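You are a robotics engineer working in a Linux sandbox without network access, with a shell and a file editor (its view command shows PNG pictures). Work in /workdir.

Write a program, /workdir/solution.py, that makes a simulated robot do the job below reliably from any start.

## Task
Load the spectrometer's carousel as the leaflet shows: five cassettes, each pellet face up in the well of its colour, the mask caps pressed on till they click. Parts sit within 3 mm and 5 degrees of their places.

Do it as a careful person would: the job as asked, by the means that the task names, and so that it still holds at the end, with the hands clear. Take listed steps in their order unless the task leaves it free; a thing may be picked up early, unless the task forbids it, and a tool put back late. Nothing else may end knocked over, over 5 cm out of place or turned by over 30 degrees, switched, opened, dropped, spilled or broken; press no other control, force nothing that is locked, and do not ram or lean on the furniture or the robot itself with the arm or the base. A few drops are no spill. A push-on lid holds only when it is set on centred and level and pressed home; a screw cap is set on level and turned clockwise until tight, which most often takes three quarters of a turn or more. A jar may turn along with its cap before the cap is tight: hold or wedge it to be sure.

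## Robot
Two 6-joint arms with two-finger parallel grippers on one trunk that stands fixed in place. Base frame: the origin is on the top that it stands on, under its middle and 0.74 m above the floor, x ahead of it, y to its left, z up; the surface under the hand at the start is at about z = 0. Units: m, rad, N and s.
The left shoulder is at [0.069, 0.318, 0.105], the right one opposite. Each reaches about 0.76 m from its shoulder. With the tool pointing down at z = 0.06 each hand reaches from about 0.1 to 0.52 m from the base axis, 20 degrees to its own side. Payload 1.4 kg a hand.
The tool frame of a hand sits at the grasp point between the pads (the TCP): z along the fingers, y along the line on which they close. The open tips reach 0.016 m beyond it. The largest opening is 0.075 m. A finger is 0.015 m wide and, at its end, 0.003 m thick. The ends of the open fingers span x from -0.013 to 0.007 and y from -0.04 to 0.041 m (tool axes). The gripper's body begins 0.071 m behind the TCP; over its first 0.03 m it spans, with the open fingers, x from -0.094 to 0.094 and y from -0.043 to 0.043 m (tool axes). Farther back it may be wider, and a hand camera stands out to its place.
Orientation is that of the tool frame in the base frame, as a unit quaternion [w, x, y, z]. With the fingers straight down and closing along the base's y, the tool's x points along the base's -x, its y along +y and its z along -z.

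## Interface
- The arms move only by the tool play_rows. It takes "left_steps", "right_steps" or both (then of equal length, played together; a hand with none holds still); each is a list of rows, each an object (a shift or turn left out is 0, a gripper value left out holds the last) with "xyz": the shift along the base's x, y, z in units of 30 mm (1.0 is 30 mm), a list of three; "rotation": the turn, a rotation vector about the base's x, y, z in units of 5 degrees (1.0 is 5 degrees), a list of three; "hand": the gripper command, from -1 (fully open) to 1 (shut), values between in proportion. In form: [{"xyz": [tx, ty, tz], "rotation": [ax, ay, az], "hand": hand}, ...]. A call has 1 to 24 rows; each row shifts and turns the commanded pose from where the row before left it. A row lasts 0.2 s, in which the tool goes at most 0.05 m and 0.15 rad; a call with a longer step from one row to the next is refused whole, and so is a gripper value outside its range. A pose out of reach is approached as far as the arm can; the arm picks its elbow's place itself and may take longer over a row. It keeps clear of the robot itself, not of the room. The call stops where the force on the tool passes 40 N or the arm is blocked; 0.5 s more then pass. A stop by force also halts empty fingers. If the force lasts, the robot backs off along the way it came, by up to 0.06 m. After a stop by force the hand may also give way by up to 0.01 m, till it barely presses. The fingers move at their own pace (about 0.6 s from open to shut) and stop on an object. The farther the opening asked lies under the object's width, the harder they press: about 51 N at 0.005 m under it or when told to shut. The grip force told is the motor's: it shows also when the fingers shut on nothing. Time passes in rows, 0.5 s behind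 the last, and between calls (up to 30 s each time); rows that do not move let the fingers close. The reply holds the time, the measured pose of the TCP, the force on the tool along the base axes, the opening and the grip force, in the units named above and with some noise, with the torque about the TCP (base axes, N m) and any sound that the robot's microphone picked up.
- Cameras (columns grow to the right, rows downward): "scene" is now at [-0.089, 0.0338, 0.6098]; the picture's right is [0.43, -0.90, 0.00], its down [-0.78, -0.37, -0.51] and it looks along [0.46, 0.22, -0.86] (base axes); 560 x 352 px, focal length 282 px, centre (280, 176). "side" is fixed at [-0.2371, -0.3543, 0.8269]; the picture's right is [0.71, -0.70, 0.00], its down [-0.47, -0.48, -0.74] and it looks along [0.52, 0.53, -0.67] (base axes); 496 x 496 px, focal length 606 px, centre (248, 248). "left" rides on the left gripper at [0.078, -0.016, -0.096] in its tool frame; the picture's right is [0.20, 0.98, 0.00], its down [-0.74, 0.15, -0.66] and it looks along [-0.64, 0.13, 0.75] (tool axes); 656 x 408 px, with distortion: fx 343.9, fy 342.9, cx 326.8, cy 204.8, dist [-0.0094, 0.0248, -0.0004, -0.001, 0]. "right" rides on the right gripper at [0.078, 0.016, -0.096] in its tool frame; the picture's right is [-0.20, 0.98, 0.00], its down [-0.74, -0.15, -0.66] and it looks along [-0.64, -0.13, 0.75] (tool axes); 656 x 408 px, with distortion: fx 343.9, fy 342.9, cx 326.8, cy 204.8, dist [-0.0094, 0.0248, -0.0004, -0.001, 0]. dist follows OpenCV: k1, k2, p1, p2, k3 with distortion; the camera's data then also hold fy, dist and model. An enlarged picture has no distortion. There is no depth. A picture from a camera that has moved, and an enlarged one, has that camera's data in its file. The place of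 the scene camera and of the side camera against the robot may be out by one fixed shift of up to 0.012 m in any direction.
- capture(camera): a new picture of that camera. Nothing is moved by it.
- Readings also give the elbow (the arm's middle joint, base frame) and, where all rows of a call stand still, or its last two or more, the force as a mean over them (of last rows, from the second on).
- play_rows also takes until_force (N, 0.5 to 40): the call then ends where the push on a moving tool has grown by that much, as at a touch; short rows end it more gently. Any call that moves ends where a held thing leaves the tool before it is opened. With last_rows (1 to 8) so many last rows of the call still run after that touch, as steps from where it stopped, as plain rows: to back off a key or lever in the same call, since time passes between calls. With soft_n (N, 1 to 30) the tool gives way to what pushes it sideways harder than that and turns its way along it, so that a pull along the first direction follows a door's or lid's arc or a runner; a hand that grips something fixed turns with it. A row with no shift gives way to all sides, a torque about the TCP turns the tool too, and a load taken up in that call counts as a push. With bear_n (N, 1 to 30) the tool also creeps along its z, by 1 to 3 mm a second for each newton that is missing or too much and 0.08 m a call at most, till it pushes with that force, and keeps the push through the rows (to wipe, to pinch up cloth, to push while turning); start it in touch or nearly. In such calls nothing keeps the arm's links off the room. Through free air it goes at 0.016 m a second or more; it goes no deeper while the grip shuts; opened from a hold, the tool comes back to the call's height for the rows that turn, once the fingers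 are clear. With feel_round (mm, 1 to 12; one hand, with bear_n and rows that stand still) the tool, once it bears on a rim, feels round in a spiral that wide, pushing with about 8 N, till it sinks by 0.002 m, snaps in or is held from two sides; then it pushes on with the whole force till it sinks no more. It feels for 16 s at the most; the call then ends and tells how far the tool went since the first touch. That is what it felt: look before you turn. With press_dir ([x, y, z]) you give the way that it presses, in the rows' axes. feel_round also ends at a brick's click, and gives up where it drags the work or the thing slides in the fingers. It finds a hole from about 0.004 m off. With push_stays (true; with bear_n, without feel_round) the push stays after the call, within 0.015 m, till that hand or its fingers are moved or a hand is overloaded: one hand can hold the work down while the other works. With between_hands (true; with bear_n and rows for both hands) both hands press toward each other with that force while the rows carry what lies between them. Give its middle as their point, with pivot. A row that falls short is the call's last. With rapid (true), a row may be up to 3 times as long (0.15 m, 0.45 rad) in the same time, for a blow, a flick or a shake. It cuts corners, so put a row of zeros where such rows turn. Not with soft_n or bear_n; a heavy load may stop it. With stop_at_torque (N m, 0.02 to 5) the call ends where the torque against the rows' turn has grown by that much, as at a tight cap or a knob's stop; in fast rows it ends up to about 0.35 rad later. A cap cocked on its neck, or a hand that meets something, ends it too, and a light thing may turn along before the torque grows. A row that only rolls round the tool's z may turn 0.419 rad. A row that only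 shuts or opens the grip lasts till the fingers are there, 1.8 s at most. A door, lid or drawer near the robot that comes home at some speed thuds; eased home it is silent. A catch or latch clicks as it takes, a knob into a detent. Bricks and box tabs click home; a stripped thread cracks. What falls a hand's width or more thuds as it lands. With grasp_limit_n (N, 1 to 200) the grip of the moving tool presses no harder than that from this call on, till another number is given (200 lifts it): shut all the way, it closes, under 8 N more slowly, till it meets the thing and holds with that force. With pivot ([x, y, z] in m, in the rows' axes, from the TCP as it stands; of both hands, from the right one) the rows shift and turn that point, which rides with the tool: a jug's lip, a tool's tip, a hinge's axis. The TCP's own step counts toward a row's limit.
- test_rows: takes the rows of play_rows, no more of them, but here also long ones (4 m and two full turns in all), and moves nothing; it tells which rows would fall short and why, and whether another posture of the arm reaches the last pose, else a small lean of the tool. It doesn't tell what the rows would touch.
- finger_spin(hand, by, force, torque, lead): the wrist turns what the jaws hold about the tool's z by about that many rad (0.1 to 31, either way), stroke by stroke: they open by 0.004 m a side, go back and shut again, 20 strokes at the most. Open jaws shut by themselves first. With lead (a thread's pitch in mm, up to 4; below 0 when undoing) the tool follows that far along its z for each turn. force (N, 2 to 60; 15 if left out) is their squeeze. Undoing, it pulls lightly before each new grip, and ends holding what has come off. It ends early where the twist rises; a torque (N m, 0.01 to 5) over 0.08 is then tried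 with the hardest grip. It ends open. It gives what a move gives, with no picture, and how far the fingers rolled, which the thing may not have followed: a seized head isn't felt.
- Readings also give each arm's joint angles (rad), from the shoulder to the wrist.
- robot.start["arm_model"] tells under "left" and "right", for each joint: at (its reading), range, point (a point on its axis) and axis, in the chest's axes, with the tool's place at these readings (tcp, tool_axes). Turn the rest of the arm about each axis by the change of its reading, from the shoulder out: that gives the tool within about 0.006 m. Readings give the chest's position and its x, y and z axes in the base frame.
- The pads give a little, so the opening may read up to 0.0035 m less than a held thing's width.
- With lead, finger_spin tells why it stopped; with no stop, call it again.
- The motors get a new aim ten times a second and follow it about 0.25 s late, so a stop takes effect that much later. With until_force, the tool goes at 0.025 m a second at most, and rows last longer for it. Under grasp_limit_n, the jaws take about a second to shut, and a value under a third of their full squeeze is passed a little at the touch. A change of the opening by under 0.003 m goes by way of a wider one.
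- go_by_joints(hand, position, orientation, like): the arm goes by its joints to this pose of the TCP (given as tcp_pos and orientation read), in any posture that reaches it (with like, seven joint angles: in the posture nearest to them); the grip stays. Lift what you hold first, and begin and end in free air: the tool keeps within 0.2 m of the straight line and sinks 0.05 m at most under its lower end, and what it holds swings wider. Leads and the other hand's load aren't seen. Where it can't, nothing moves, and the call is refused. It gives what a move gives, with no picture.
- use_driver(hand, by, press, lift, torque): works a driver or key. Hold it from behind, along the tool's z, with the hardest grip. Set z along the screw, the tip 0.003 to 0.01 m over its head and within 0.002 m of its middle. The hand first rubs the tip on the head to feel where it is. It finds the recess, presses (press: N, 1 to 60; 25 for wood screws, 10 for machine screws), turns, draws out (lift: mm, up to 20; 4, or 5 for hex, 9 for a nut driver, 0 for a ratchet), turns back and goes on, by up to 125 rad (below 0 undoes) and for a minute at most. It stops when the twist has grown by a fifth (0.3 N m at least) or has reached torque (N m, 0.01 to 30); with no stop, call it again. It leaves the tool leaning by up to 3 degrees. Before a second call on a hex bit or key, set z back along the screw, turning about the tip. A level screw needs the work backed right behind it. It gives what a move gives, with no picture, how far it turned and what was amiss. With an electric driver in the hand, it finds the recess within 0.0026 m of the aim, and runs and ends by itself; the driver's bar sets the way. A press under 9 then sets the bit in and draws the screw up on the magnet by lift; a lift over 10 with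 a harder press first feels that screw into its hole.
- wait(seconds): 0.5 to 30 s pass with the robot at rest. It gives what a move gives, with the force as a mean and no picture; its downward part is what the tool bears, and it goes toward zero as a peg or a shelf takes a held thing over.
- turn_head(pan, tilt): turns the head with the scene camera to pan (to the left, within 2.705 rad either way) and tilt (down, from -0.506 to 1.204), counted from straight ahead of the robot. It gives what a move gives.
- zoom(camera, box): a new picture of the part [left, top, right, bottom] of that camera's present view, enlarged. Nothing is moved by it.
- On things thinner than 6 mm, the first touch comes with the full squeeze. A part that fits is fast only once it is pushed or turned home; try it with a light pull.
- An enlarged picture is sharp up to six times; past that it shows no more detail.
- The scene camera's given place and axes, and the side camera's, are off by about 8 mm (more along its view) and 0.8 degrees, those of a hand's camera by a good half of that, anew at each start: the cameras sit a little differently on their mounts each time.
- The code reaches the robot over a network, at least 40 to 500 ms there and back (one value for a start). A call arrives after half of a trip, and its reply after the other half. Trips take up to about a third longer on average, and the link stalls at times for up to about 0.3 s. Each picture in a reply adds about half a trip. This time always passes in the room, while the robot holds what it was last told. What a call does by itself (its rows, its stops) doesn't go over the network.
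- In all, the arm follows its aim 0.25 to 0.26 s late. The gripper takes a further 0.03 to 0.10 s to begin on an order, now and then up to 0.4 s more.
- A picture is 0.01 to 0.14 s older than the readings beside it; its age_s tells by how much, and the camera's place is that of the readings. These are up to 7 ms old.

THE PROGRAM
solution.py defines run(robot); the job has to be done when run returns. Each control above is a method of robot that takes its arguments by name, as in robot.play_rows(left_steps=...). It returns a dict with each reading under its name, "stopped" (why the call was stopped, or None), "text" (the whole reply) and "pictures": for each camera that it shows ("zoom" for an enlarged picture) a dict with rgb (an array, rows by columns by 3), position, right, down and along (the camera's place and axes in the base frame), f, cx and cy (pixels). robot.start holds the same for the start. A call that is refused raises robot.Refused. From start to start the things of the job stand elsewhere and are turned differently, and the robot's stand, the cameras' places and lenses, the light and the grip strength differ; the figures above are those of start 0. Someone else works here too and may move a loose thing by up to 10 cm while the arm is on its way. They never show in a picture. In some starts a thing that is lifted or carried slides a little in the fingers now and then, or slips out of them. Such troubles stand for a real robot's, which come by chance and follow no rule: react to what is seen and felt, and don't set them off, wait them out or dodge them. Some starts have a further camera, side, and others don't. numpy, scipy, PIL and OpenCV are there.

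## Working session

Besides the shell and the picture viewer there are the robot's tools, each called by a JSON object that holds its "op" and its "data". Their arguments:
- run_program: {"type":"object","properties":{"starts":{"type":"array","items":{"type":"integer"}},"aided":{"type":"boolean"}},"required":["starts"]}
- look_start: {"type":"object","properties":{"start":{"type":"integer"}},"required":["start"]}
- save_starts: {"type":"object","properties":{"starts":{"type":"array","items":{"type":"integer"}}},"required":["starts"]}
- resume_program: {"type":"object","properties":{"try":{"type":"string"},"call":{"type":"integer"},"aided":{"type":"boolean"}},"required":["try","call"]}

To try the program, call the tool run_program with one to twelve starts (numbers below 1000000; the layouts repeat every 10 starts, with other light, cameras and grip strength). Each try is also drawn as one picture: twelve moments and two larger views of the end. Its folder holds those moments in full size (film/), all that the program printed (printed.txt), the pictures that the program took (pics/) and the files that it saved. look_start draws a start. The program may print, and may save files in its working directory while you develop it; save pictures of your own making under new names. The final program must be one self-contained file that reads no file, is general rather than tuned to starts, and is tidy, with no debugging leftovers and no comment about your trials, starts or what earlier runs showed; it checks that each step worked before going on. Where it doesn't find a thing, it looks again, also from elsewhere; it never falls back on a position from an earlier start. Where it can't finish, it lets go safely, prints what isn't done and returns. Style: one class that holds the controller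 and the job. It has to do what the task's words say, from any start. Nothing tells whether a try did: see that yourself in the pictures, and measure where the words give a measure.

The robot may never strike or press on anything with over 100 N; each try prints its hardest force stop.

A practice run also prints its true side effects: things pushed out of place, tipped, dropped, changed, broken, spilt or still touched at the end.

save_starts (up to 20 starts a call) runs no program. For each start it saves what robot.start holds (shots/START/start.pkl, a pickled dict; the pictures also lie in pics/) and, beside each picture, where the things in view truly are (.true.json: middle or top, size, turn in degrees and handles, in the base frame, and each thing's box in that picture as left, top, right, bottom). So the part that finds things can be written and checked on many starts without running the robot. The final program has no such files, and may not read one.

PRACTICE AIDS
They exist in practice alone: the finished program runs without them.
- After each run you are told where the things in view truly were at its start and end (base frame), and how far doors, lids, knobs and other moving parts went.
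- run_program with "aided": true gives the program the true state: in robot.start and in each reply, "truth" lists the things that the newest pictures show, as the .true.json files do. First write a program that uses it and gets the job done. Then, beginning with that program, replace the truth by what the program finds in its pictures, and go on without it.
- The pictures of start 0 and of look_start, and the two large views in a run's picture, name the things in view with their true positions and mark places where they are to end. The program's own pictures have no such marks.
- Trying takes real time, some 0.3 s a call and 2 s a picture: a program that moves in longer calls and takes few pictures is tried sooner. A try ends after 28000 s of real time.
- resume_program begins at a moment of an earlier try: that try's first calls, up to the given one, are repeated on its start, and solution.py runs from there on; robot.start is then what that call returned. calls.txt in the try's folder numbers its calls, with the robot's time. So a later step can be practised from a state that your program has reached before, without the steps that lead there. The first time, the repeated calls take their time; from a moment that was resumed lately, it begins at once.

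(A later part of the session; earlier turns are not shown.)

{"op": "run_program", "data": {"starts": [40,41,42,43,44,45,46,47,48,49,51,56], "aided": true}}

```text
start 40: the program ran to its end; ended at 920 s after 545 calls; force stops 0; side effects: none; picture: runs/032_start40/film.png
truly, at the start (base frame, m): cassette body middle [0.195, 0.449, 0.016], turned 84.0 degrees; pellet support middle [0.309, 0.548, 0.02], turned -110.0 degrees; red ore pellet middle [0.114, 0.092, 0.006], turned -127.0 degrees; cassette body middle [0.311, 0.653, 0.016], turned -99.0 degrees; pellet support middle [0.454, 0.652, 0.02], turned -24.0 degrees; white ore pellet middle [0.342, -0.016, 0.006], turned -166.0 degrees; cassette body middle [0.219, 0.687, 0.016], turned -163.0 degrees; pellet support middle [0.114, 0.51, 0.02], turned 167.0 degrees; orange ore pellet middle [0.449, 0.301, 0.006], turned -168.0 degrees; cassette body middle [0.304, 0.471, 0.016], turned -119.0 degrees; pellet support middle [0.433, 0.72, 0.02], turned 152.0 degrees; black ore pellet middle [0.242, 0.046, 0.006], turned 112.0 degrees; cassette body middle [0.399, 0.473, 0.016], turned 77.0 degrees; pellet support middle [0.281, 0.769, 0.02], turned 156.0 degrees; green ore pellet middle [0.314, 0.178, 0.006], turned 65.0 degrees; mask cap middle [0.145, 0.175, 0.015], turned 150.0 degrees
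truly, at the end (base frame, m): cassette body middle [0.371, 0.259, 0.038], turned 5.0 degrees; pellet support middle [0.372, 0.341, 0.046], turned -151.0 degrees; red ore pellet middle [0.245, 0.3, 0.068], turned -38.0 degrees; cassette body middle [0.244, 0.3, 0.038], turned -138.0 degrees; pellet support middle [0.293, 0.366, 0.046], turned -21.0 degrees; white ore pellet middle [0.293, 0.234, 0.068], turned -135.0 degrees; cassette body middle [0.293, 0.367, 0.038], turned 142.0 degrees; orange ore pellet middle [0.371, 0.259, 0.068], turned -175.0 degrees; cassette body middle [0.372, 0.341, 0.038], turned -170.0 degrees; pellet support middle [0.245, 0.3, 0.046], turned 121.0 degrees; black ore pellet middle [0.372, 0.341, 0.068], turned 177.0 degrees; cassette body middle [0.293, 0.234, 0.038], turned 30.0 degrees; pellet support middle [0.293, 0.234, 0.046], turned 70.0 degrees; green ore pellet middle [0.293, 0.366, 0.068], turned 168.0 degrees; mask cap middle [0.371, 0.259, 0.062], turned 163.0 degrees; mask cap middle [0.244, 0.3, 0.062], turned -47.0 degrees
[545 v77] END stacks [4, 4, 4, 4, 4] real 1443 sim 920

start 41: the program ran to its end; ended at 1923 s after 962 calls; force stops 0; side effects: none; picture: runs/032_start41/film.png
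truly, at the start (base frame, m): cassette body middle [0.451, 0.387, 0.016], turned -122.0 degrees; pellet support middle [0.513, 0.569, 0.02], turned 114.0 degrees; red ore pellet middle [0.134, -0.252, 0.006], turned -136.0 degrees; cassette body middle [0.82, 0.413, 0.016], turned 171.0 degrees; pellet support middle [0.612, 0.2, 0.02], turned 144.0 degrees; white ore pellet middle [0.106, -0.053, 0.006], turned 104.0 degrees; cassette body middle [0.652, 0.47, 0.016], turned -3.0 degrees; pellet support middle [0.788, 0.568, 0.02], turned -37.0 degrees; orange ore pellet middle [0.237, 0.076, 0.006], turned 21.0 degrees; cassette body middle [0.608, 0.398, 0.016], turned 137.0 degrees; pellet support middle [0.591, 0.275, 0.02], turned -29.0 degrees; black ore pellet middle [0.318, 0.093, 0.006], turned 32.0 degrees; cassette body middle [0.504, 0.316, 0.016], turned 171.0 degrees; pellet support middle [0.709, 0.351, 0.02], turned 109.0 degrees; green ore pellet middle [0.337, -0.19, 0.006], turned 119.0 degrees; mask cap middle [0.301, 0.243, 0.015], turned -34.0 degrees
truly, at the end (base frame, m): cassette body middle [0.504, 0.191, 0.038], turned 135.0 degrees; pellet support middle [0.504, 0.192, 0.046], turned 74.0 degrees; red ore pellet middle [0.385, 0.251, 0.068], turned 0.0 degrees; cassette body middle [0.385, 0.252, 0.038], turned -169.0 degrees; pellet support middle [0.445, 0.133, 0.046], turned 123.0 degrees; white ore pellet middle [0.373, 0.17, 0.068], turned 160.0 degrees; cassette body middle [0.373, 0.169, 0.038], turned -30.0 degrees; pellet support middle [0.385, 0.251, 0.046], turned 27.0 degrees; orange ore pellet middle [0.445, 0.133, 0.068], turned 56.0 degrees; cassette body middle [0.467, 0.263, 0.038], turned 121.0 degrees; pellet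 support middle [0.467, 0.264, 0.046], turned -22.0 degrees; black ore pellet middle [0.504, 0.192, 0.068], turned 71.0 degrees; cassette body middle [0.445, 0.133, 0.038], turned 94.0 degrees; pellet support middle [0.373, 0.17, 0.046], turned 77.0 degrees; green ore pellet middle [0.467, 0.264, 0.068], turned 175.0 degrees; mask cap middle [0.445, 0.133, 0.062], turned -5.0 degrees
[62 v18]    !! stopped in row 9 (left hand): the held thing left the tool; the commanded pose is now the measured one | []
[962 v147] END stacks [4, 4, 4, 4, 4] real 2459 sim 1922

start 42: the program ran to its end; ended at 1571 s after 796 calls; force stops 0; side effects: none; picture: runs/032_start42/film.png
truly, at the start (base frame, m): cassette body middle [0.491, 0.39, 0.016], turned 141.0 degrees; pellet support middle [0.673, 0.416, 0.02], turned -112.0 degrees; red ore pellet middle [0.04, 0.082, 0.006], turned -123.0 degrees; cassette body middle [0.586, 0.338, 0.016], turned 1.0 degrees; pellet support middle [0.822, 0.387, 0.02], turned -79.0 degrees; white ore pellet middle [0.206, 0.106, 0.006], turned 102.0 degrees; cassette body middle [0.629, 0.494, 0.016], turned -2.0 degrees; pellet support middle [0.733, 0.472, 0.02], turned -177.0 degrees; orange ore pellet middle [0.316, -0.218, 0.006], turned 108.0 degrees; cassette body middle [0.691, 0.564, 0.016], turned -112.0 degrees; pellet support middle [0.713, 0.303, 0.02], turned -52.0 degrees; black ore pellet middle [0.298, -0.096, 0.006], turned 139.0 degrees; cassette body middle [0.327, 0.395, 0.016], turned -43.0 degrees; pellet support middle [0.58, 0.156, 0.02], turned -56.0 degrees; green ore pellet middle [0.347, 0.118, 0.006], turned -7.0 degrees; mask cap middle [0.29, 0.261, 0.015], turned 153.0 degrees
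truly, at the end (base frame, m): cassette body middle [0.446, 0.133, 0.038], turned 106.0 degrees; pellet support middle [0.446, 0.133, 0.046], turned -149.0 degrees; red ore pellet middle [0.386, 0.251, 0.068], turned 1.0 degrees; cassette body middle [0.466, 0.264, 0.038], turned -8.0 degrees; pellet support middle [0.386, 0.251, 0.046], turned -87.0 degrees; white ore pellet middle [0.373, 0.17, 0.068], turned 131.0 degrees; cassette body middle [0.373, 0.17, 0.038], turned -32.0 degrees; pellet support middle [0.373, 0.17, 0.046], turned 167.0 degrees; orange ore pellet middle [0.446, 0.133, 0.068], turned 142.0 degrees; cassette body middle [0.386, 0.252, 0.038], turned -146.0 degrees; pellet support middle [0.467, 0.264, 0.046], turned -59.0 degrees; black ore pellet middle [0.504, 0.19, 0.068], turned 174.0 degrees; cassette body middle [0.504, 0.191, 0.038], turned -74.0 degrees; pellet support middle [0.504, 0.19, 0.046], turned -49.0 degrees; green ore pellet middle [0.467, 0.263, 0.068], turned -53.0 degrees; mask cap middle [0.446, 0.133, 0.062], turned 148.0 degrees
[796 v108] END stacks [4, 4, 4, 4, 4] real 2178 sim 1571

start 43: the program ran to its end; ended at 1120 s after 600 calls; force stops 0; side effects: none; picture: runs/032_start43/film.png
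truly, at the start (base frame, m): cassette body middle [0.194, 0.365, 0.016], turned -26.0 degrees; pellet support middle [0.441, 0.525, 0.02], turned -146.0 degrees; red ore pellet middle [0.422, -0.185, 0.006], turned 162.0 degrees; cassette body middle [0.448, 0.783, 0.016], turned -156.0 degrees; pellet support middle [0.161, 0.725, 0.02], turned 68.0 degrees; white ore pellet middle [0.218, -0.112, 0.006], turned 110.0 degrees; cassette body middle [0.135, 0.606, 0.016], turned 175.0 degrees; pellet support middle [0.223, 0.591, 0.02], turned 104.0 degrees; orange ore pellet middle [0.259, 0.141, 0.006], turned 3.0 degrees; cassette body middle [0.417, 0.676, 0.016], turned -33.0 degrees; pellet support middle [0.455, 0.345, 0.02], turned -125.0 degrees; black ore pellet middle [0.282, 0.038, 0.006], turned 122.0 degrees; cassette body middle [0.304, 0.731, 0.016], turned 36.0 degrees; pellet support middle [0.265, 0.518, 0.02], turned 138.0 degrees; green ore pellet middle [0.416, -0.116, 0.006], turned -11.0 degrees; mask cap middle [0.133, -0.086, 0.015], turned -51.0 degrees
truly, at the end (base frame, m): cassette body middle [0.371, 0.259, 0.038], turned -11.0 degrees; pellet support middle [0.293, 0.367, 0.046], turned -161.0 degrees; red ore pellet middle [0.244, 0.3, 0.068], turned -116.0 degrees; cassette body middle [0.244, 0.3, 0.038], turned -177.0 degrees; pellet support middle [0.244, 0.3, 0.046], turned 9.0 degrees; white ore pellet middle [0.293, 0.233, 0.068], turned 153.0 degrees; cassette body middle [0.371, 0.341, 0.038], turned 104.0 degrees; pellet support middle [0.371, 0.341, 0.046], turned 48.0 degrees; orange ore pellet middle [0.372, 0.259, 0.068], turned 25.0 degrees; cassette body middle [0.293, 0.366, 0.038], turned -64.0 degrees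; pellet support middle [0.293, 0.234, 0.046], turned -149.0 degrees; black ore pellet middle [0.371, 0.341, 0.068], turned 180.0 degrees; cassette body middle [0.293, 0.234, 0.038], turned -43.0 degrees; pellet support middle [0.372, 0.259, 0.046], turned 81.0 degrees; green ore pellet middle [0.293, 0.367, 0.068], turned 52.0 degrees; mask cap middle [0.371, 0.259, 0.062], turned 33.0 degrees
[600 v85] END stacks [4, 4, 4, 4, 4] real 1710 sim 1120

start 44: the program ran to its end; ended at 1284 s after 758 calls; force stops 0; side effects: none; picture: runs/032_start44/film.png
truly, at the start (base frame, m): cassette body middle [0.487, 0.138, 0.016], turned 78.0 degrees; pellet support middle [0.51, 0.416, 0.02], turned 150.0 degrees; red ore pellet middle [0.069, -0.05, 0.006], turned 84.0 degrees; cassette body middle [0.41, 0.365, 0.016], turned -16.0 degrees; pellet support middle [0.673, 0.582, 0.02], turned 164.0 degrees; white ore pellet middle [0.199, 0.202, 0.006], turned -130.0 degrees; cassette body middle [0.212, 0.292, 0.016], turned 48.0 degrees; pellet support middle [0.674, 0.412, 0.02], turned -19.0 degrees; orange ore pellet middle [0.369, -0.151, 0.006], turned -176.0 degrees; cassette body middle [0.743, 0.47, 0.016], turned 125.0 degrees; pellet support middle [0.424, 0.515, 0.02], turned 150.0 degrees; cassette body middle [0.406, 0.008, 0.016], turned 118.0 degrees; pellet support middle [0.515, 0.247, 0.02], turned -28.0 degrees; green ore pellet middle [0.065, 0.113, 0.006], turned 155.0 degrees; mask cap middle [0.179, -0.216, 0.015], turned -4.0 degrees; mask cap middle [0.279, 0.029, 0.015], turned -22.0 degrees
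truly, at the end (base frame, m): cassette body middle [0.302, 0.169, 0.038], turned 69.0 degrees; pellet support middle [0.396, 0.264, 0.046], turned 130.0 degrees; red ore pellet middle [0.315, 0.252, 0.068], turned -99.0 degrees; cassette body middle [0.375, 0.133, 0.038], turned -56.0 degrees; pellet support middle [0.315, 0.252, 0.046], turned 105.0 degrees; white ore pellet middle [0.301, 0.169, 0.068], turned -153.0 degrees; cassette body middle [0.433, 0.19, 0.038], turned 3.0 degrees; pellet support middle [0.301, 0.169, 0.046], turned -69.0 degrees; orange ore pellet middle [0.375, 0.133, 0.068], turned -146.0 degrees; cassette body middle [0.315, 0.251, 0.038], turned 135.0 degrees; pellet support middle [0.433, 0.189, 0.046], turned 103.0 degrees; black ore pellet middle [0.433, 0.19, 0.068], turned 175.0 degrees; cassette body middle [0.396, 0.264, 0.038], turned 153.0 degrees; pellet support middle [0.375, 0.133, 0.046], turned -50.0 degrees; green ore pellet middle [0.396, 0.264, 0.068], turned -151.0 degrees; mask cap middle [0.315, 0.251, 0.062], turned 40.0 degrees
[758 v96] END stacks [4, 4, 4, 4, 4] real 1822 sim 1284

start 45: the program ran to its end; ended at 1035 s after 558 calls; force stops 0; side effects: none; picture: runs/032_start45/film.png
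truly, at the start (base frame, m): cassette body middle [0.28, -0.021, 0.016], turned -41.0 degrees; pellet support middle [0.261, 0.077, 0.02], turned -42.0 degrees; red ore pellet middle [0.503, -0.113, 0.006], turned -25.0 degrees; cassette body middle [0.04, -0.109, 0.016], turned 48.0 degrees; pellet support middle [0.156, 0.025, 0.02], turned -171.0 degrees; white ore pellet middle [0.53, -0.179, 0.006], turned 70.0 degrees; cassette body middle [0.182, -0.217, 0.016], turned -176.0 degrees; pellet support middle [0.101, -0.068, 0.02], turned -6.0 degrees; orange ore pellet middle [0.754, -0.403, 0.006], turned 28.0 degrees; cassette body middle [-0.042, 0.202, 0.016], turned -137.0 degrees; pellet support middle [0.19, 0.096, 0.02], turned -86.0 degrees; black ore pellet middle [0.566, -0.515, 0.006], turned 117.0 degrees; cassette body middle [0.401, 0.018, 0.016], turned -13.0 degrees; pellet support middle [0.277, 0.194, 0.02], turned -131.0 degrees; green ore pellet middle [0.602, -0.23, 0.006], turned 12.0 degrees; mask cap middle [0.634, -0.311, 0.015], turned 24.0 degrees
truly, at the end (base frame, m): cassette body middle [0.396, -0.193, 0.038], turned -124.0 degrees; pellet support middle [0.303, -0.099, 0.046], turned -64.0 degrees; red ore pellet middle [0.503, -0.113, 0.006], turned -25.0 degrees; cassette body middle [0.375, -0.062, 0.038], turned 20.0 degrees; pellet support middle [0.375, -0.062, 0.046], turned 153.0 degrees; white ore pellet middle [0.53, -0.179, 0.006], turned 70.0 degrees; cassette body middle [0.433, -0.12, 0.038], turned -142.0 degrees; pellet support middle [0.433, -0.119, 0.046], turned -58.0 degrees; orange ore pellet middle [0.3, 0.033, 0.016], turned 140.0 degrees; cassette body middle [0.314, -0.18, 0.038], turned -92.0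 degrees; pellet support middle [0.396, -0.193, 0.046], turned -139.0 degrees; black ore pellet middle [0.566, -0.515, 0.006], turned 117.0 degrees; cassette body middle [0.303, -0.099, 0.038], turned -27.0 degrees; pellet support middle [0.314, -0.181, 0.046], turned -172.0 degrees; green ore pellet middle [0.602, -0.23, 0.006], turned 12.0 degrees; mask cap middle [0.634, -0.311, 0.015], turned 24.0 degrees
Not done: the green well lacks its pellet, cap.
Not done: the black well lacks its pellet, cap.
Not done: the orange well lacks its pellet, cap.
Not done: the white well lacks its pellet, cap.
Not done: the red well lacks its pellet, cap.
[558 v97] END stacks [2, 2, 2, 2, 2] real 1529 sim 1035

start 46: the program ran to its end; ended at 1105 s after 618 calls; force stops 0; side effects: none; picture: runs/032_start46/film.png
truly, at the start (base frame, m): cassette body middle [0.273, 0.176, 0.016], turned -175.0 degrees; pellet support middle [0.442, 0.566, 0.02], turned -66.0 degrees; red ore pellet middle [0.074, 0.163, 0.006], turned 74.0 degrees; cassette body middle [0.28, 0.402, 0.016], turned 62.0 degrees; pellet support middle [0.575, 0.374, 0.02], turned 90.0 degrees; white ore pellet middle [0.242, -0.14, 0.006], turned -152.0 degrees; cassette body middle [0.442, 0.401, 0.016], turned -156.0 degrees; pellet support middle [0.674, 0.576, 0.02], turned 82.0 degrees; orange ore pellet middle [0.434, 0.145, 0.006], turned -119.0 degrees; cassette body middle [0.634, 0.678, 0.016], turned -78.0 degrees; pellet support middle [0.675, 0.379, 0.02], turned -158.0 degrees; black ore pellet middle [0.117, 0.352, 0.006], turned 141.0 degrees; cassette body middle [0.499, 0.228, 0.016], turned -15.0 degrees; pellet support middle [0.629, 0.491, 0.02], turned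 38.0 degrees; green ore pellet middle [0.166, 0.136, 0.006], turned -70.0 degrees; mask cap middle [-0.035, -0.105, 0.015], turned 86.0 degrees
truly, at the end (base frame, m): cassette body middle [0.478, 0.45, 0.016], turned 164.0 degrees; pellet support middle [0.442, 0.566, 0.02], turned -66.0 degrees; red ore pellet middle [0.074, 0.163, 0.006], turned 74.0 degrees; cassette body middle [0.377, 0.2, 0.038], turned 58.0 degrees; pellet support middle [0.575, 0.374, 0.02], turned 90.0 degrees; white ore pellet middle [0.242, -0.14, 0.006], turned -152.0 degrees; cassette body middle [0.434, 0.261, 0.038], turned 163.0 degrees; pellet support middle [0.674, 0.576, 0.02], turned 82.0 degrees; orange ore pellet middle [0.434, 0.145, 0.006], turned -119.0 degrees; cassette body middle [0.352, 0.571, 0.016], turned -56.0 degrees; pellet support middle [0.675, 0.379, 0.02], turned -158.0 degrees; black ore pellet middle [0.117, 0.352, 0.006], turned 141.0 degrees; cassette body middle [0.396, 0.334, 0.038], turned 20.0 degrees; pellet support middle [0.629, 0.491, 0.02], turned 38.0 degrees; green ore pellet middle [0.166, 0.136, 0.006], turned -70.0 degrees; mask cap middle [-0.035, -0.105, 0.015], turned 86.0 degrees
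Not done: the green well lacks its support, pellet, cap.
Not done: the black well lacks its support, pellet, cap.
Not done: the orange well lacks its body, support, pellet, cap.
Not done: the white well lacks its body, support, pellet, cap.
Not done: the red well lacks its body, support, pellet, cap.
[618 v124] END stacks [0, 0, 1, 0, 1] real 1764 sim 1105

start 47: the program ran to its end; ended at 1518 s after 859 calls; force stops 0; side effects: none; picture: runs/032_start47/film.png
truly, at the start (base frame, m): cassette body middle [0.606, 0.481, 0.016], turned 118.0 degrees; pellet support middle [0.448, 0.366, 0.02], turned -158.0 degrees; red ore pellet middle [0.132, -0.046, 0.006], turned -164.0 degrees; cassette body middle [0.231, 0.319, 0.016], turned -90.0 degrees; pellet support middle [0.561, 0.395, 0.02], turned 1.0 degrees; white ore pellet middle [0.328, 0.016, 0.006], turned -135.0 degrees; cassette body middle [0.77, 0.451, 0.016], turned 2.0 degrees; pellet support middle [0.719, 0.526, 0.02], turned -74.0 degrees; orange ore pellet middle [0.016, 0.149, 0.006], turned 92.0 degrees; cassette body middle [0.343, 0.43, 0.016], turned 108.0 degrees; pellet support middle [0.572, 0.297, 0.02], turned -118.0 degrees; black ore pellet middle [0.222, -0.153, 0.006], turned -81.0 degrees; cassette body middle [0.662, 0.31, 0.016], turned -43.0 degrees; pellet support middle [0.513, 0.445, 0.02], turned 57.0 degrees; green ore pellet middle [-0.121, 0.007, 0.006], turned -11.0 degrees; mask cap middle [0.226, 0.115, 0.015], turned 123.0 degrees
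truly, at the end (base frame, m): cassette body middle [0.396, 0.265, 0.038], turned 95.0 degrees; pellet support middle [0.434, 0.191, 0.046], turned 176.0 degrees; red ore pellet middle [0.315, 0.25, 0.068], turned -98.0 degrees; cassette body middle [0.434, 0.191, 0.038], turned -144.0 degrees; pellet support middle [0.396, 0.265, 0.046], turned 5.0 degrees; white ore pellet middle [0.302, 0.171, 0.068], turned -111.0 degrees; cassette body middle [0.315, 0.251, 0.038], turned -49.0 degrees; pellet support middle [0.315, 0.251, 0.046], turned -46.0 degrees; orange ore pellet middle [0.376, 0.133, 0.068], turned 140.0 degrees; cassette body middle [0.376, 0.133, 0.038], turned 46.0 degrees; pellet support middle [0.302, 0.17, 0.046], turned -120.0 degrees; black ore pellet middle [0.434, 0.19, 0.068], turned -28.0 degrees; cassette body middle [0.302, 0.17, 0.038], turned -73.0 degrees; pellet support middle [0.375, 0.133, 0.046], turned 20.0 degrees; green ore pellet middle [0.396, 0.264, 0.068], turned 75.0 degrees; mask cap middle [0.396, 0.265, 0.062], turned 145.0 degrees
[223 v38]    !! stopped in row 9 (left hand): the held thing left the tool; the commanded pose is now the measured one | []
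[423 v73]    !! stopped in row 9 (left hand): the held thing left the tool; the commanded pose is now the measured one | []
[777 v119]    !! stopped in row 9 (left hand): the held thing left the tool; the commanded pose is now the measured one | []
[859 v127] END stacks [4, 4, 4, 4, 4] real 2129 sim 1518

start 48: the program ran to its end; ended at 1321 s after 705 calls; force stops 0; side effects: none; picture: runs/032_start48/film.png
truly, at the start (base frame, m): cassette body middle [0.641, 0.25, 0.016], turned -101.0 degrees; pellet support middle [0.63, 0.521, 0.02], turned -52.0 degrees; red ore pellet middle [0.309, -0.166, 0.006], turned 40.0 degrees; cassette body middle [0.316, 0.47, 0.016], turned 99.0 degrees; pellet support middle [0.414, 0.33, 0.02], turned -101.0 degrees; white ore pellet middle [0.554, 0.163, 0.006], turned 5.0 degrees; cassette body middle [0.44, 0.466, 0.016], turned -106.0 degrees; pellet support middle [0.631, 0.419, 0.02], turned 160.0 degrees; orange ore pellet middle [0.157, 0.138, 0.006], turned -121.0 degrees; cassette body middle [0.499, 0.392, 0.016], turned -58.0 degrees; pellet support middle [0.517, 0.226, 0.02], turned 103.0 degrees; black ore pellet middle [0.262, -0.22, 0.006], turned -10.0 degrees; cassette body middle [0.758, 0.478, 0.016], turned 167.0 degrees; pellet support middle [0.234, 0.33, 0.02], turned -135.0 degrees; green ore pellet middle [0.089, -0.054, 0.006], turned -47.0 degrees; mask cap middle [0.242, 0.085, 0.015], turned 85.0 degrees
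truly, at the end (base frame, m): cassette body middle [0.314, 0.252, 0.038], turned -109.0 degrees; pellet support middle [0.314, 0.252, 0.046], turned -88.0 degrees; red ore pellet middle [0.314, 0.251, 0.068], turned 112.0 degrees; cassette body middle [0.433, 0.191, 0.038], turned 46.0 degrees; pellet support middle [0.375, 0.133, 0.046], turned -177.0 degrees; white ore pellet middle [0.301, 0.17, 0.068], turned 25.0 degrees; cassette body middle [0.375, 0.133, 0.038], turned -161.0 degrees; pellet support middle [0.302, 0.17, 0.046], turned 115.0 degrees; orange ore pellet middle [0.375, 0.133, 0.068], turned -106.0 degrees; cassette body middle [0.395, 0.264, 0.038], turned -86.0 degrees; pellet support middle [0.395, 0.264, 0.046], turned 105.0 degrees; black ore pellet middle [0.434, 0.191, 0.068], turned 44.0 degrees; cassette body middle [0.301, 0.17, 0.038], turned 128.0 degrees; pellet support middle [0.434, 0.191, 0.046], turned 166.0 degrees; green ore pellet middle [0.395, 0.264, 0.068], turned 54.0 degrees; mask cap middle [0.433, 0.191, 0.062], turned 118.0 degrees
[705 v91] END stacks [4, 4, 4, 4, 4] real 1943 sim 1321

start 49: the program ran to its end; ended at 1186 s after 678 calls; force stops 0; side effects: none; picture: runs/032_start49/film.png
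truly, at the start (base frame, m): cassette body middle [0.239, -0.263, 0.016], turned 149.0 degrees; pellet support middle [0.219, 0.138, 0.02], turned 23.0 degrees; red ore pellet middle [0.678, -0.571, 0.006], turned -56.0 degrees; cassette body middle [0.207, -0.1, 0.016], turned -57.0 degrees; pellet support middle [0.37, -0.086, 0.02], turned -95.0 degrees; white ore pellet middle [0.401, -0.348, 0.006], turned -28.0 degrees; cassette body middle [0.416, 0.006, 0.016], turned -19.0 degrees; pellet support middle [0.297, -0.154, 0.02], turned 31.0 degrees; orange ore pellet middle [0.529, -0.29, 0.006], turned -101.0 degrees; cassette body middle [0.114, 0.115, 0.016], turned -51.0 degrees; pellet support middle [0.541, -0.131, 0.02], turned 22.0 degrees; black ore pellet middle [0.434, -0.505, 0.006], turned 132.0 degrees; cassette body middle [0.283, 0.084, 0.016], turned -135.0 degrees; pellet support middle [0.139, 0.023, 0.02], turned -152.0 degrees; green ore pellet middle [0.614, -0.217, 0.006], turned 161.0 degrees; mask cap middle [0.536, -0.552, 0.015], turned 150.0 degrees
truly, at the end (base frame, m): cassette body middle [0.504, -0.191, 0.038], turned 147.0 degrees; pellet support middle [0.372, -0.169, 0.046], turned -27.0 degrees; red ore pellet middle [0.385, -0.25, 0.068], turned -15.0 degrees; cassette body middle [0.445, -0.132, 0.038], turned -82.0 degrees; pellet support middle [0.466, -0.265, 0.046], turned -124.0 degrees; white ore pellet middle [0.466, -0.264, 0.068], turned -44.0 degrees; cassette body middle [0.385, -0.25, 0.038], turned -42.0 degrees; pellet support middle [0.504, -0.191, 0.046], turned 24.0 degrees; orange ore pellet middle [0.505, -0.19, 0.068], turned -47.0 degrees; cassette body middle [0.466, -0.264, 0.038], turned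 -140.0 degrees; pellet support middle [0.385, -0.25, 0.046], turned 0.0 degrees; black ore pellet middle [0.445, -0.132, 0.068], turned -174.0 degrees; cassette body middle [0.372, -0.169, 0.038], turned -163.0 degrees; green ore pellet middle [0.372, -0.169, 0.068], turned 133.0 degrees; mask cap middle [0.504, -0.191, 0.062], turned -175.0 degrees; mask cap middle [0.445, -0.132, 0.062], turned 120.0 degrees
[678 v91] END stacks [4, 4, 4, 4, 4] real 1740 sim 1186

start 51: the program ran to its end; ended at 1621 s after 890 calls; force stops 0; side effects: none; picture: runs/032_start51/film.png
truly, at the start (base frame, m): cassette body middle [0.451, 0.387, 0.016], turned -122.0 degrees; pellet support middle [0.513, 0.569, 0.02], turned 114.0 degrees; red ore pellet middle [0.134, -0.252, 0.006], turned -136.0 degrees; cassette body middle [0.82, 0.413, 0.016], turned 171.0 degrees; pellet support middle [0.612, 0.2, 0.02], turned 144.0 degrees; white ore pellet middle [0.106, -0.053, 0.006], turned 104.0 degrees; cassette body middle [0.652, 0.47, 0.016], turned -3.0 degrees; pellet support middle [0.788, 0.568, 0.02], turned -37.0 degrees; orange ore pellet middle [0.237, 0.076, 0.006], turned 21.0 degrees; cassette body middle [0.608, 0.398, 0.016], turned 137.0 degrees; pellet support middle [0.591, 0.275, 0.02], turned -29.0 degrees; black ore pellet middle [0.318, 0.093, 0.006], turned 32.0 degrees; cassette body middle [0.504, 0.316, 0.016], turned 171.0 degrees; pellet support middle [0.709, 0.351, 0.02], turned 109.0 degrees; green ore pellet middle [0.337, -0.19, 0.006], turned 119.0 degrees; mask cap middle [0.301, 0.243, 0.015], turned -34.0 degrees
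truly, at the end (base frame, m): cassette body middle [0.504, 0.191, 0.038], turned -150.0 degrees; pellet support middle [0.504, 0.191, 0.046], turned 59.0 degrees; red ore pellet middle [0.385, 0.25, 0.068], turned 0.0 degrees; cassette body middle [0.385, 0.251, 0.038], turned 154.0 degrees; pellet support middle [0.467, 0.263, 0.046], turned 138.0 degrees; white ore pellet middle [0.373, 0.169, 0.068], turned 164.0 degrees; cassette body middle [0.373, 0.17, 0.038], turned -51.0 degrees; pellet support middle [0.373, 0.169, 0.046], turned -94.0 degrees; orange ore pellet middle [0.445, 0.133, 0.068], turned 52.0 degrees; cassette body middle [0.467, 0.263, 0.038], turned 120.0 degrees; pellet support middle [0.445, 0.132, 0.046], turned -59.0 degrees; black ore pellet middle [0.504, 0.191, 0.068], turned 56.0 degrees; cassette body middle [0.445, 0.132, 0.038], turned 89.0 degrees; pellet support middle [0.385, 0.25, 0.046], turned 93.0 degrees; green ore pellet middle [0.466, 0.263, 0.068], turned 174.0 degrees; mask cap middle [0.445, 0.132, 0.062], turned -4.0 degrees
[890 v112] END stacks [4, 4, 4, 4, 4] real 2184 sim 1621

start 56: the program ran to its end; ended at 1554 s after 913 calls; force stops 0; side effects: none; picture: runs/032_start56/film.png
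truly, at the start (base frame, m): cassette body middle [0.273, 0.176, 0.016], turned -175.0 degrees; pellet support middle [0.442, 0.566, 0.02], turned -66.0 degrees; red ore pellet middle [0.074, 0.163, 0.006], turned 74.0 degrees; cassette body middle [0.28, 0.402, 0.016], turned 62.0 degrees; pellet support middle [0.575, 0.374, 0.02], turned 90.0 degrees; white ore pellet middle [0.242, -0.14, 0.006], turned -152.0 degrees; cassette body middle [0.442, 0.401, 0.016], turned -156.0 degrees; pellet support middle [0.674, 0.576, 0.02], turned 82.0 degrees; orange ore pellet middle [0.434, 0.145, 0.006], turned -119.0 degrees; cassette body middle [0.634, 0.678, 0.016], turned -78.0 degrees; pellet support middle [0.675, 0.379, 0.02], turned -158.0 degrees; black ore pellet middle [0.117, 0.352, 0.006], turned 141.0 degrees; cassette body middle [0.499, 0.228, 0.016], turned -15.0 degrees; pellet support middle [0.629, 0.491, 0.02], turned 38.0 degrees; green ore pellet middle [0.166, 0.136, 0.006], turned -70.0 degrees; mask cap middle [-0.035, -0.105, 0.015], turned 86.0 degrees
truly, at the end (base frame, m): cassette body middle [0.396, 0.334, 0.038], turned 149.0 degrees; pellet support middle [0.434, 0.262, 0.046], turned -118.0 degrees; red ore pellet middle [0.315, 0.321, 0.068], turned -172.0 degrees; cassette body middle [0.434, 0.262, 0.038], turned 70.0 degrees; pellet support middle [0.397, 0.334, 0.046], turned 98.0 degrees; white ore pellet middle [0.302, 0.241, 0.068], turned -100.0 degrees; cassette body middle [0.315, 0.322, 0.038], turned 168.0 degrees; pellet support middle [0.302, 0.241, 0.046], turned 54.0 degrees; orange ore pellet middle [0.376, 0.203, 0.068], turned -90.0 degrees; cassette body middle [0.302, 0.241, 0.038], turned -150.0 degrees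; pellet support middle [0.315, 0.321, 0.046], turned -173.0 degrees; black ore pellet middle [0.434, 0.263, 0.068], turned 135.0 degrees; cassette body middle [0.375, 0.203, 0.038], turned -2.0 degrees; pellet support middle [0.375, 0.203, 0.046], turned 16.0 degrees; green ore pellet middle [0.397, 0.334, 0.068], turned -49.0 degrees; mask cap middle [0.302, 0.241, 0.062], turned -179.0 degrees
[100 v23]    !! stopped in row 9 (left hand): the held thing left the tool; the commanded pose is now the measured one | []
[913 v138] END stacks [4, 4, 4, 4, 4] real 2245 sim 1554
```

```bash
cd /workdir/dev; grep -v "settle\|lookouts\|look scene" ../runs/032_start45/trace.txt | sed -n '/orange pellet/,$p' | cut -c1-190 | awk '/PICK|DRAG/{p=1} p' | sed -n '/pellet.*cost/,$p' | head -50
```

```text
[331 v53] DRAG right orange pellet[ 753.5 -394.7] cost 24.0 lean 1.05 open 0 q [-13.  64.  59.  -2.  -5.  86.] stroke [-39.6   5.8  -0. ] truth[ 754. -403.    6.] tilt 0
[336 v54]   look right seen 1 new [] lost [] missing []
[336 v54]   sight [ 1.  -0.5  0. ] q 0.93 truth[ 754. -403.    6.] tilt 0
[340 v54]   dragged truth[ 746. -398.    6.] tilt 0
[340 v54] DRAG right orange pellet[ 730.8 -391.7] cost 24.0 lean 1.05 open 0 q [-13.  58.  70.  -8.  -5.  86.] stroke [-39.6   5.8  -0. ] truth[ 746. -398.    6.] tilt 0
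[343 v55]   look right seen 1 new [] lost [] missing []
[343 v55]   sight [14.   2.7  0. ] q 0.96 truth[ 746. -398.    6.] tilt 0
[347 v55]   dragged truth[ 739. -393.    6.] tilt 0
[347 v55] DRAG right orange pellet[ 721.1 -385.5] cost 24.0 lean 1.05 open 0 q [-17.  62.  62.  -1. -23.  74.] stroke [-39.6   5.6  -0. ] truth[ 739. -393.    6.] tilt 0
[350 v56]   look right seen 1 new [] lost [] missing []
[350 v56]   sight [17.2 -1.   0. ] q 0.98 truth[ 739. -393.    6.] tilt 0
[358 v56]   dragged truth[ 723. -395.    6.] tilt 0
[358 v56] DRAG right orange pellet[ 714.5 -383.2] cost 24.0 lean 1.05 open 0 q [-18.  63.  59.   3. -29.  70.] stroke [-39.6   5.5  -0. ] truth[ 723. -395.    6.] tilt 0
[361 v57]   look right seen 1 new [] lost [] missing []
[361 v57]   sight [ 8.4 -3.8  0. ] q 0.96 truth[ 723. -395.    6.] tilt 0
[365 v57]   dragged truth[ 697. -389.   16.] tilt 90
[365 v57] PICK right orange pellet[ 699.1 -383.7] cost 5.4 lean 0.80 open 45 q [-8. 60. 49. 26. -1. -2.] ASIDE
[369 v58]   look right seen 1 new [] lost [] missing []
[372 v59]   look right seen 2 new [] lost [] missing []
[372 v59]   sight [-9.3  2.6  0. ] q 0.55 truth[ 697. -389.   16.] tilt 90
[378 v59]   held w 30.2 foot err [ 1.  -0.   0.1]
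[378 v59] ASIDE
[378 v59]   spot [ 500. -400.    0.] axis [0. 0. 1.] fall 0.00 lean 0.81 0.5s
[381 v60]   look right seen 3 new [] lost [] missing []
[387 v61]   look right seen 3 new [] lost [] missing []
[387 v61] PICK right orange pellet[ 498.5 -398.9] cost 0.0 lean 0.30 open 45 q [-14.  36.  81.  48.  -1.  -2.]
[390 v62]   look right seen 3 new [] lost [] missing []
[390 v62]   sight [10.9 -4.5  0. ] q 0.74 truth[ 505. -409.   16.] tilt 90
[394 v62]   held w 31.1 foot err [0.2 0.  0.9]
[394 v62] INSERT pellet orange well[ 433.4 -112.7]
[397 v63]   look right seen 6 new [] lost [] missing []
[397 v63] RECOVER RuntimeError: the pellet in the fingers isn't recognised
[398 v63] INSERT pellet orange well[ 433.4 -112.7]
[399 v64]   look right seen 6 new [] lost [] missing []
[399 v64] RECOVER RuntimeError: the pellet in the fingers isn't recognised
[400 v64] INSERT pellet orange well[ 433.4 -112.7]
[403 v65]   look right seen 6 new [] lost [] missing []
[403 v65] RECOVER RuntimeError: the pellet in the fingers isn't recognised
[403 v65] ASIDE
[403 v65]   spot [300.  50.   0.] axis [0. 0. 1.] fall 0.00 lean 0.30 0.8s
[406 v66]   look right seen 1 new [] lost [] missing []
[412 v67]   look right seen 3 new [] lost [] missing []
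[412 v67] PICK right orange pellet[297.1  49.7] cost 0.0 lean 0.30 open 45 q [54. 28. 93. 43. -2. -2.]
[413 v68]   look right seen 3 new [] lost [] missing []
[413 v68]   sight [-0.3 -0.7  0. ] q 0.70 truth[294.  39.  16.] tilt 90
[420 v68]   held w 31.1 foot err [1.1 0.  1.1]
[420 v68] INSERT pellet orange well[ 433.5 -112.7]
[423 v69]   look right seen 6 new [] lost [] missing []
[423 v69] RECOVER RuntimeError: the pellet in the fingers isn't recognised
[423 v69] INSERT pellet orange well[ 433.5 -112.7]
```

```bash
cd /workdir/dev; grep -v "settle\|lookouts\|look scene" ../runs/032_start46/trace.txt | cut -c1-200 | head -75
```

```text
[33 v11] CALIBRATE left
[36 v12]   look left seen 11 new [] lost [] missing ['pellet']
[39 v13]   look left seen 8 new [] lost [] missing ['pellet']
[42 v14]   look left seen 10 new [] lost [] missing ['pellet']
[45 v15]   look left seen 10 new [] lost [] missing ['pellet']
[45 v15]   base [-16.8  -3.5  -2.2] off [ 0.1 -0.5  0.2 -2.7 -0.1 -0.1] mount [-2.4  0.  -2.5]
[45 v15] EXPLORE ['pellet']
[48 v16]   look left seen 6 new ['black pellet[112.  349.3]'] lost [] missing ['pellet']
[48 v16] EXPLORE ['pellet']
[48 v16] CALIBRATE right
[54 v17]   look right seen 12 new [] lost [] missing ['pellet']
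[57 v18]   look right seen 12 new [] lost [] missing ['pellet']
[60 v19]   look right seen 10 new [] lost [] missing ['pellet']
[63 v20]   look right seen 12 new [] lost [] missing ['pellet']
[63 v20]   base [ 9.3 -4.2 -1.9] off [0.5 0.3 0.3 2.8 1.2 0.2] mount [ 0.9 -3.8 -0.1]
[66 v21]   look right seen 0 new [] lost [] missing ['pellet']
[66 v21] EXPLORE ['pellet']
[69 v22]   look right seen 1 new [] lost [] missing ['pellet']
[69 v22] EXPLORE ['pellet']
[72 v23]   look right seen 0 new [] lost [] missing ['pellet']
[72 v23] EXPLORE ['pellet']
[77 v24]   look left seen 6 new [] lost [] missing ['pellet']
[77 v24] EXPLORE ['pellet']
[104 v35] PICK left body[273.  397.5] cost 0.9 lean 0.40 open 66 q [ 29.  -9. 136.  41.  16.  43.]
[108 v36]   look left seen 10 new [] lost [] missing []
[108 v36]   sight [0.1 0.4 0. ] q 0.90 truth[280. 402.  16.] tilt 0
[112 v36]   held w 49.8 foot err [ 0.1  0.  -0.7]
[112 v36] INSERT body black well[418.3 260.5]
[115 v37]   look left seen 6 new [] lost [] missing []
[118 v38]   look left seen 7 new [] lost ['black well[418.4 260.5]'] missing ['well']
[118 v38]   hold dfoot [0.6 0.2 0.3] daxis [-0.5  0.   0.2] at [410.4 226.8 106.7] truth[417. 231. 107.] tilt 2
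[118 v38] RECOVER RuntimeError: the well of the black well isn't seen
[118 v38] EXPLORE ['well']
[122 v39]   look left seen 6 new ['black well[427.  257.7]'] lost [] missing []
[122 v39] INSERT body black well[427.  257.7]
[125 v40]   look left seen 6 new [] lost [] missing []
[128 v41]   look left seen 7 new [] lost [] missing []
[128 v41] RECOVER RuntimeError: the body in the fingers isn't recognised
[128 v41] INSERT body black well[427.1 257.9]
[131 v42]   look left seen 5 new [] lost [] missing []
[134 v43]   look left seen 7 new [] lost [] missing []
[134 v43] RECOVER RuntimeError: the body in the fingers isn't recognised
[134 v43] ASIDE
[134 v43]   spot [330. 470.   0.] axis [0. 0. 1.] fall 0.00 lean 0.40 1.1s
[137 v44]   look left seen 4 new [] lost [] missing []
[143 v45]   look left seen 5 new [] lost ['body[326.7 469.1]'] missing ['body']
[143 v45] EXPLORE ['body']
[147 v46]   look left seen 5 new [] lost [] missing ['body']
[147 v46] EXPLORE ['body']
[150 v47]   look left seen 3 new [] lost [] missing ['body']
[150 v47] EXPLORE ['body']
[153 v48]   look left seen 10 new [] lost [] missing ['body']
[153 v48] PICK left body[266.3 171.8] cost 1.5 lean 0.40 open 66 q [-36.  -2. 129.  51. -22. -76.]
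[157 v49]   look left seen 11 new [] lost [] missing ['body']
[157 v49]   sight [ 0. -0.  0.] q 0.96 truth[273. 176.  16.] tilt 0
[163 v49]   held w 50.8 foot err [-0.7  0.  -0.4]
[163 v49] INSERT body black well[427.1 257.8]
[166 v50]   look left seen 7 new [] lost [] missing ['body']
[166 v50]   hold dfoot [ 1.2  0.2 -0.4] daxis [-2.5  0.   1.1] at [432.9 262.7  76.1] truth[440. 267.  76.] tilt 2
[173 v50]   entered [2.2 0.5 7.8] (mouth 8)
[175 v50]   seated [5.6 0.5 8.4] snap False F [2.1, -0.8, 1.7] truth[437. 261.  45.] tilt 20
[175 v50] RECOVER RuntimeError: the body didn't go in
[176 v50] INSERT body black well[427.1 257.7]
[179 v51]   look left seen 5 new [] lost [] missing ['body']
[182 v52]   look left seen 6 new [] lost [] missing ['body']
[182 v52] RECOVER RuntimeError: the body in the fingers isn't recognised
[183 v52] INSERT body black well[427.1 257.8]
[186 v53]   look left seen 5 new [] lost [] missing ['body']
[189 v54]   look left seen 6 new [] lost [] missing ['body']
[189 v54] RECOVER RuntimeError: the body in the fingers isn't recognised
[190 v54] ASIDE
[190 v54]   spot [300. 450.   0.] axis [0. 0. 1.] fall 0.00 lean 0.45 0.6s
[193 v55]   look left seen 5 new [] lost [] missing ['body']
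[199 v56]   look left seen 7 new [] lost [] missing ['body']
[199 v56] PICK left body[435.7 397.9] cost 0.5 lean 0.40 open 66 q [ 13.  21. 103.  38.  -8. -20.]
```

```bash
cd /workdir/dev; export OMP_NUM_THREADS=1 OPENBLAS_NUM_THREADS=1; python3 tv.py 032_start46 12 37 38 40 41 45 -k well,body
```

```text
12 well orange [369.5 200.1  22. ] shown 0.40 share 0.40 ('q 0.79', 'orange', array([0.2, 0.1, 0.6]), 's 0.5')
12 body plain [636.5 681.5   0. ] shown 0.31 share 0.31 ('q 0.81', 'plain', array([-7. , -6.7,  1.7]), 's 0.5')
37 body plain [492.8 224.7   0. ] shown 0.64 share 0.11 ('q 0.69', None, array([-0.3,  0.9, -0.6]), 's 1.1')
37 well black [418.3 260.5  22. ] shown 0.98 share 0.56 ('q 0.28', 'black', array([-0.6, -0.6,  1.4]), 's 1.5')
38 body plain [492.9 224.7   0. ] shown 1.00 share 0.03 None
38 well black [418.4 260.5  22. ] shown 0.98 share 0.94 ('q 0.42', 'black', array([ 1.3, -1.3, -1.1]), 's 2.9')
40 well orange [368.7 199.4  22. ] shown 0.26 share 0.26 ('q 0.36', 'black', array([-0.1,  1. ,  0.7]), 's 1.1')
40 well black [427.  257.7  22. ] shown 0.98 share 0.60 ('q 0.54', 'black', array([ 0.3,  0.2, -0.4]), 's 0.3')
41 body plain [492.9 224.8   0. ] shown 1.00 share 0.12 ('q 0.87', None, array([ 0.3,  0.4, -0.4]), 's 0.5')
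45 well green [389.5 331.   22. ] shown 0.25 share 0.25 ('q 0.88', 'green', array([-0. ,  0.1,  0. ]), 's 0.3')
45 body plain [326.7 469.1   0. ] shown 0.97 share 0.97 ('q 0.15', None, array([ 0.8, -0.1,  1.4]), 's 0.7')
```

View /tmp/a.png

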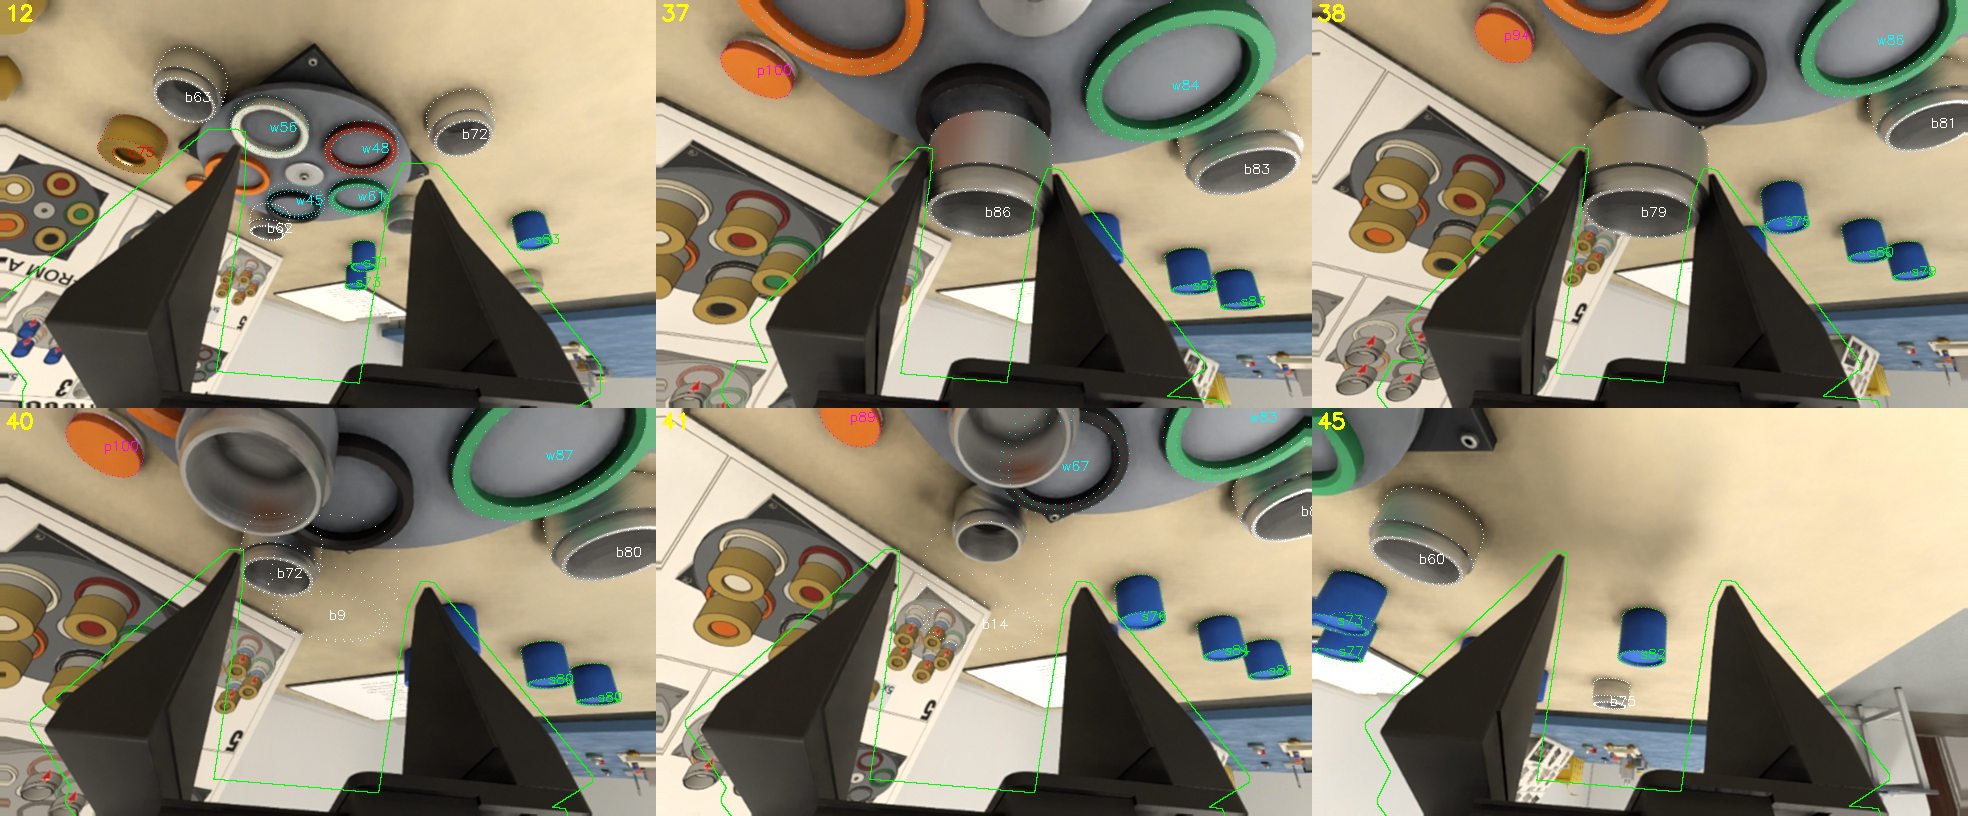

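```bash
cd /workdir/dev; export OMP_NUM_THREADS=1 OPENBLAS_NUM_THREADS=1; python3 crop.py 032_start45:57,58,59,61,62,67,68 2>&1 | tail -1; python3 crop.py 032_start45:58,59,61,62,67,68:pellet 031_start20:48,49,63,64,65,66,67,68,69:pellet;  grep -h -A6 "DRAG.*pellet" ../runs/0{26,31,32}_*/trace.txt | grep "DRAG\|dragged" | sed 's/cost.*open 0//' | cut -c1-150
```

```text
ValueError: not enough values to unpack (expected 3, got 2)
[332 v53] DRAG right orange pellet[ 763.9 -400.3]  q [-13.  65.  57.  -1.  -5.  85.] stroke [-39.6   5.8  -0. ] truth[ 754. -403.    6.] tilt 0
[343 v54] DRAG right orange pellet[ 740.5 -397.2]  q [-19.  68.  52.   2. -30.  71.] stroke [-39.6   5.8  -0. ] truth[ 717. -395.    6.] tilt 0
[352 v55]   dragged truth[ 674. -387.    6.] tilt 0
[536 v89] DRAG left black pellet[124.9 354.1]  q [ 19.  -1. 139.  75. -18. -63.] stroke [21.1 34.  -0. ] truth[117. 352.   6.] tilt 0
[544 v90]   dragged truth[141. 383.   6.] tilt 0
[423 v67] DRAG right red pellet[ 676.2 -576.7]  q [-21.  54.  77. -14.   1. -86.] stroke [-28.5  28.1  -0. ] truth[ 678. -571.    6.] tilt 0
[431 v68]   dragged truth[ 647. -551.    6.] tilt 0
[523 v100] DRAG right green pellet[594.1  54.4]~[0.1 1.  0. ]  q [ 24.  53.  75.  -6. -21.  74.] stroke [-33.3 -22.2  -0. ] 
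[537 v101]   dragged 
[453 v88] DRAG right orange pellet[ 753.1 -396.5]  q [-13.  64.  58.  -2.  -5.  85.] stroke [-39.6   5.8  -0. ] truth[ 754. -403.    6.] tilt 0
[466 v89]   dragged truth[ 736. -401.    6.] tilt 0
[466 v89] DRAG right orange pellet[ 729.7 -393.1]  q [-13.  58.  70.  -8.  -5.  85.] stroke [-39.6   5.8  -0. ] truth[ 736. -401.    6.] tilt 0
[474 v90]   dragged truth[ 723. -398.    6.] tilt 0
[474 v90] DRAG right orange pellet[ 712.9 -392.8]  q [-13.  55.  78. -11.  -5.  85.] stroke [-39.6   6.   -0. ] truth[ 723. -398.    6.] tilt 0
[482 v91]   dragged truth[ 708. -390.    6.] tilt 0
[331 v53] DRAG right orange pellet[ 753.5 -394.7]  q [-13.  64.  59.  -2.  -5.  86.] stroke [-39.6   5.8  -0. ] truth[ 754. -403.    6.] tilt 0
[340 v54]   dragged truth[ 746. -398.    6.] tilt 0
[340 v54] DRAG right orange pellet[ 730.8 -391.7]  q [-13.  58.  70.  -8.  -5.  86.] stroke [-39.6   5.8  -0. ] truth[ 746. -398.    6.] tilt 0
[347 v55]   dragged truth[ 739. -393.    6.] tilt 0
[347 v55] DRAG right orange pellet[ 721.1 -385.5]  q [-17.  62.  62.  -1. -23.  74.] stroke [-39.6   5.6  -0. ] truth[ 739. -393.    6.] tilt 0
[358 v56]   dragged truth[ 723. -395.    6.] tilt 0
[358 v56] DRAG right orange pellet[ 714.5 -383.2]  q [-18.  63.  59.   3. -29.  70.] stroke [-39.6   5.5  -0. ] truth[ 723. -395.    6.] tilt 0
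[365 v57]   dragged truth[ 697. -389.   16.] tilt 90
[377 v59] DRAG right red pellet[ 677.6 -564.6]  q [-21.  54.  77. -14.   0. -87.] stroke [-28.5  28.1  -0. ] truth[ 678. -571.    6.] tilt 0
[385 v60]   dragged truth[ 643. -548.    6.] tilt 0
[536 v86] DRAG left black pellet[119.6 361.9]  q [ 20.  -1. 139.  75. -18. -63.] stroke [21.  34.1 -0. ] truth[117. 352.   6.] tilt 0
[544 v87]   dragged truth[140. 383.   6.] tilt 0
```

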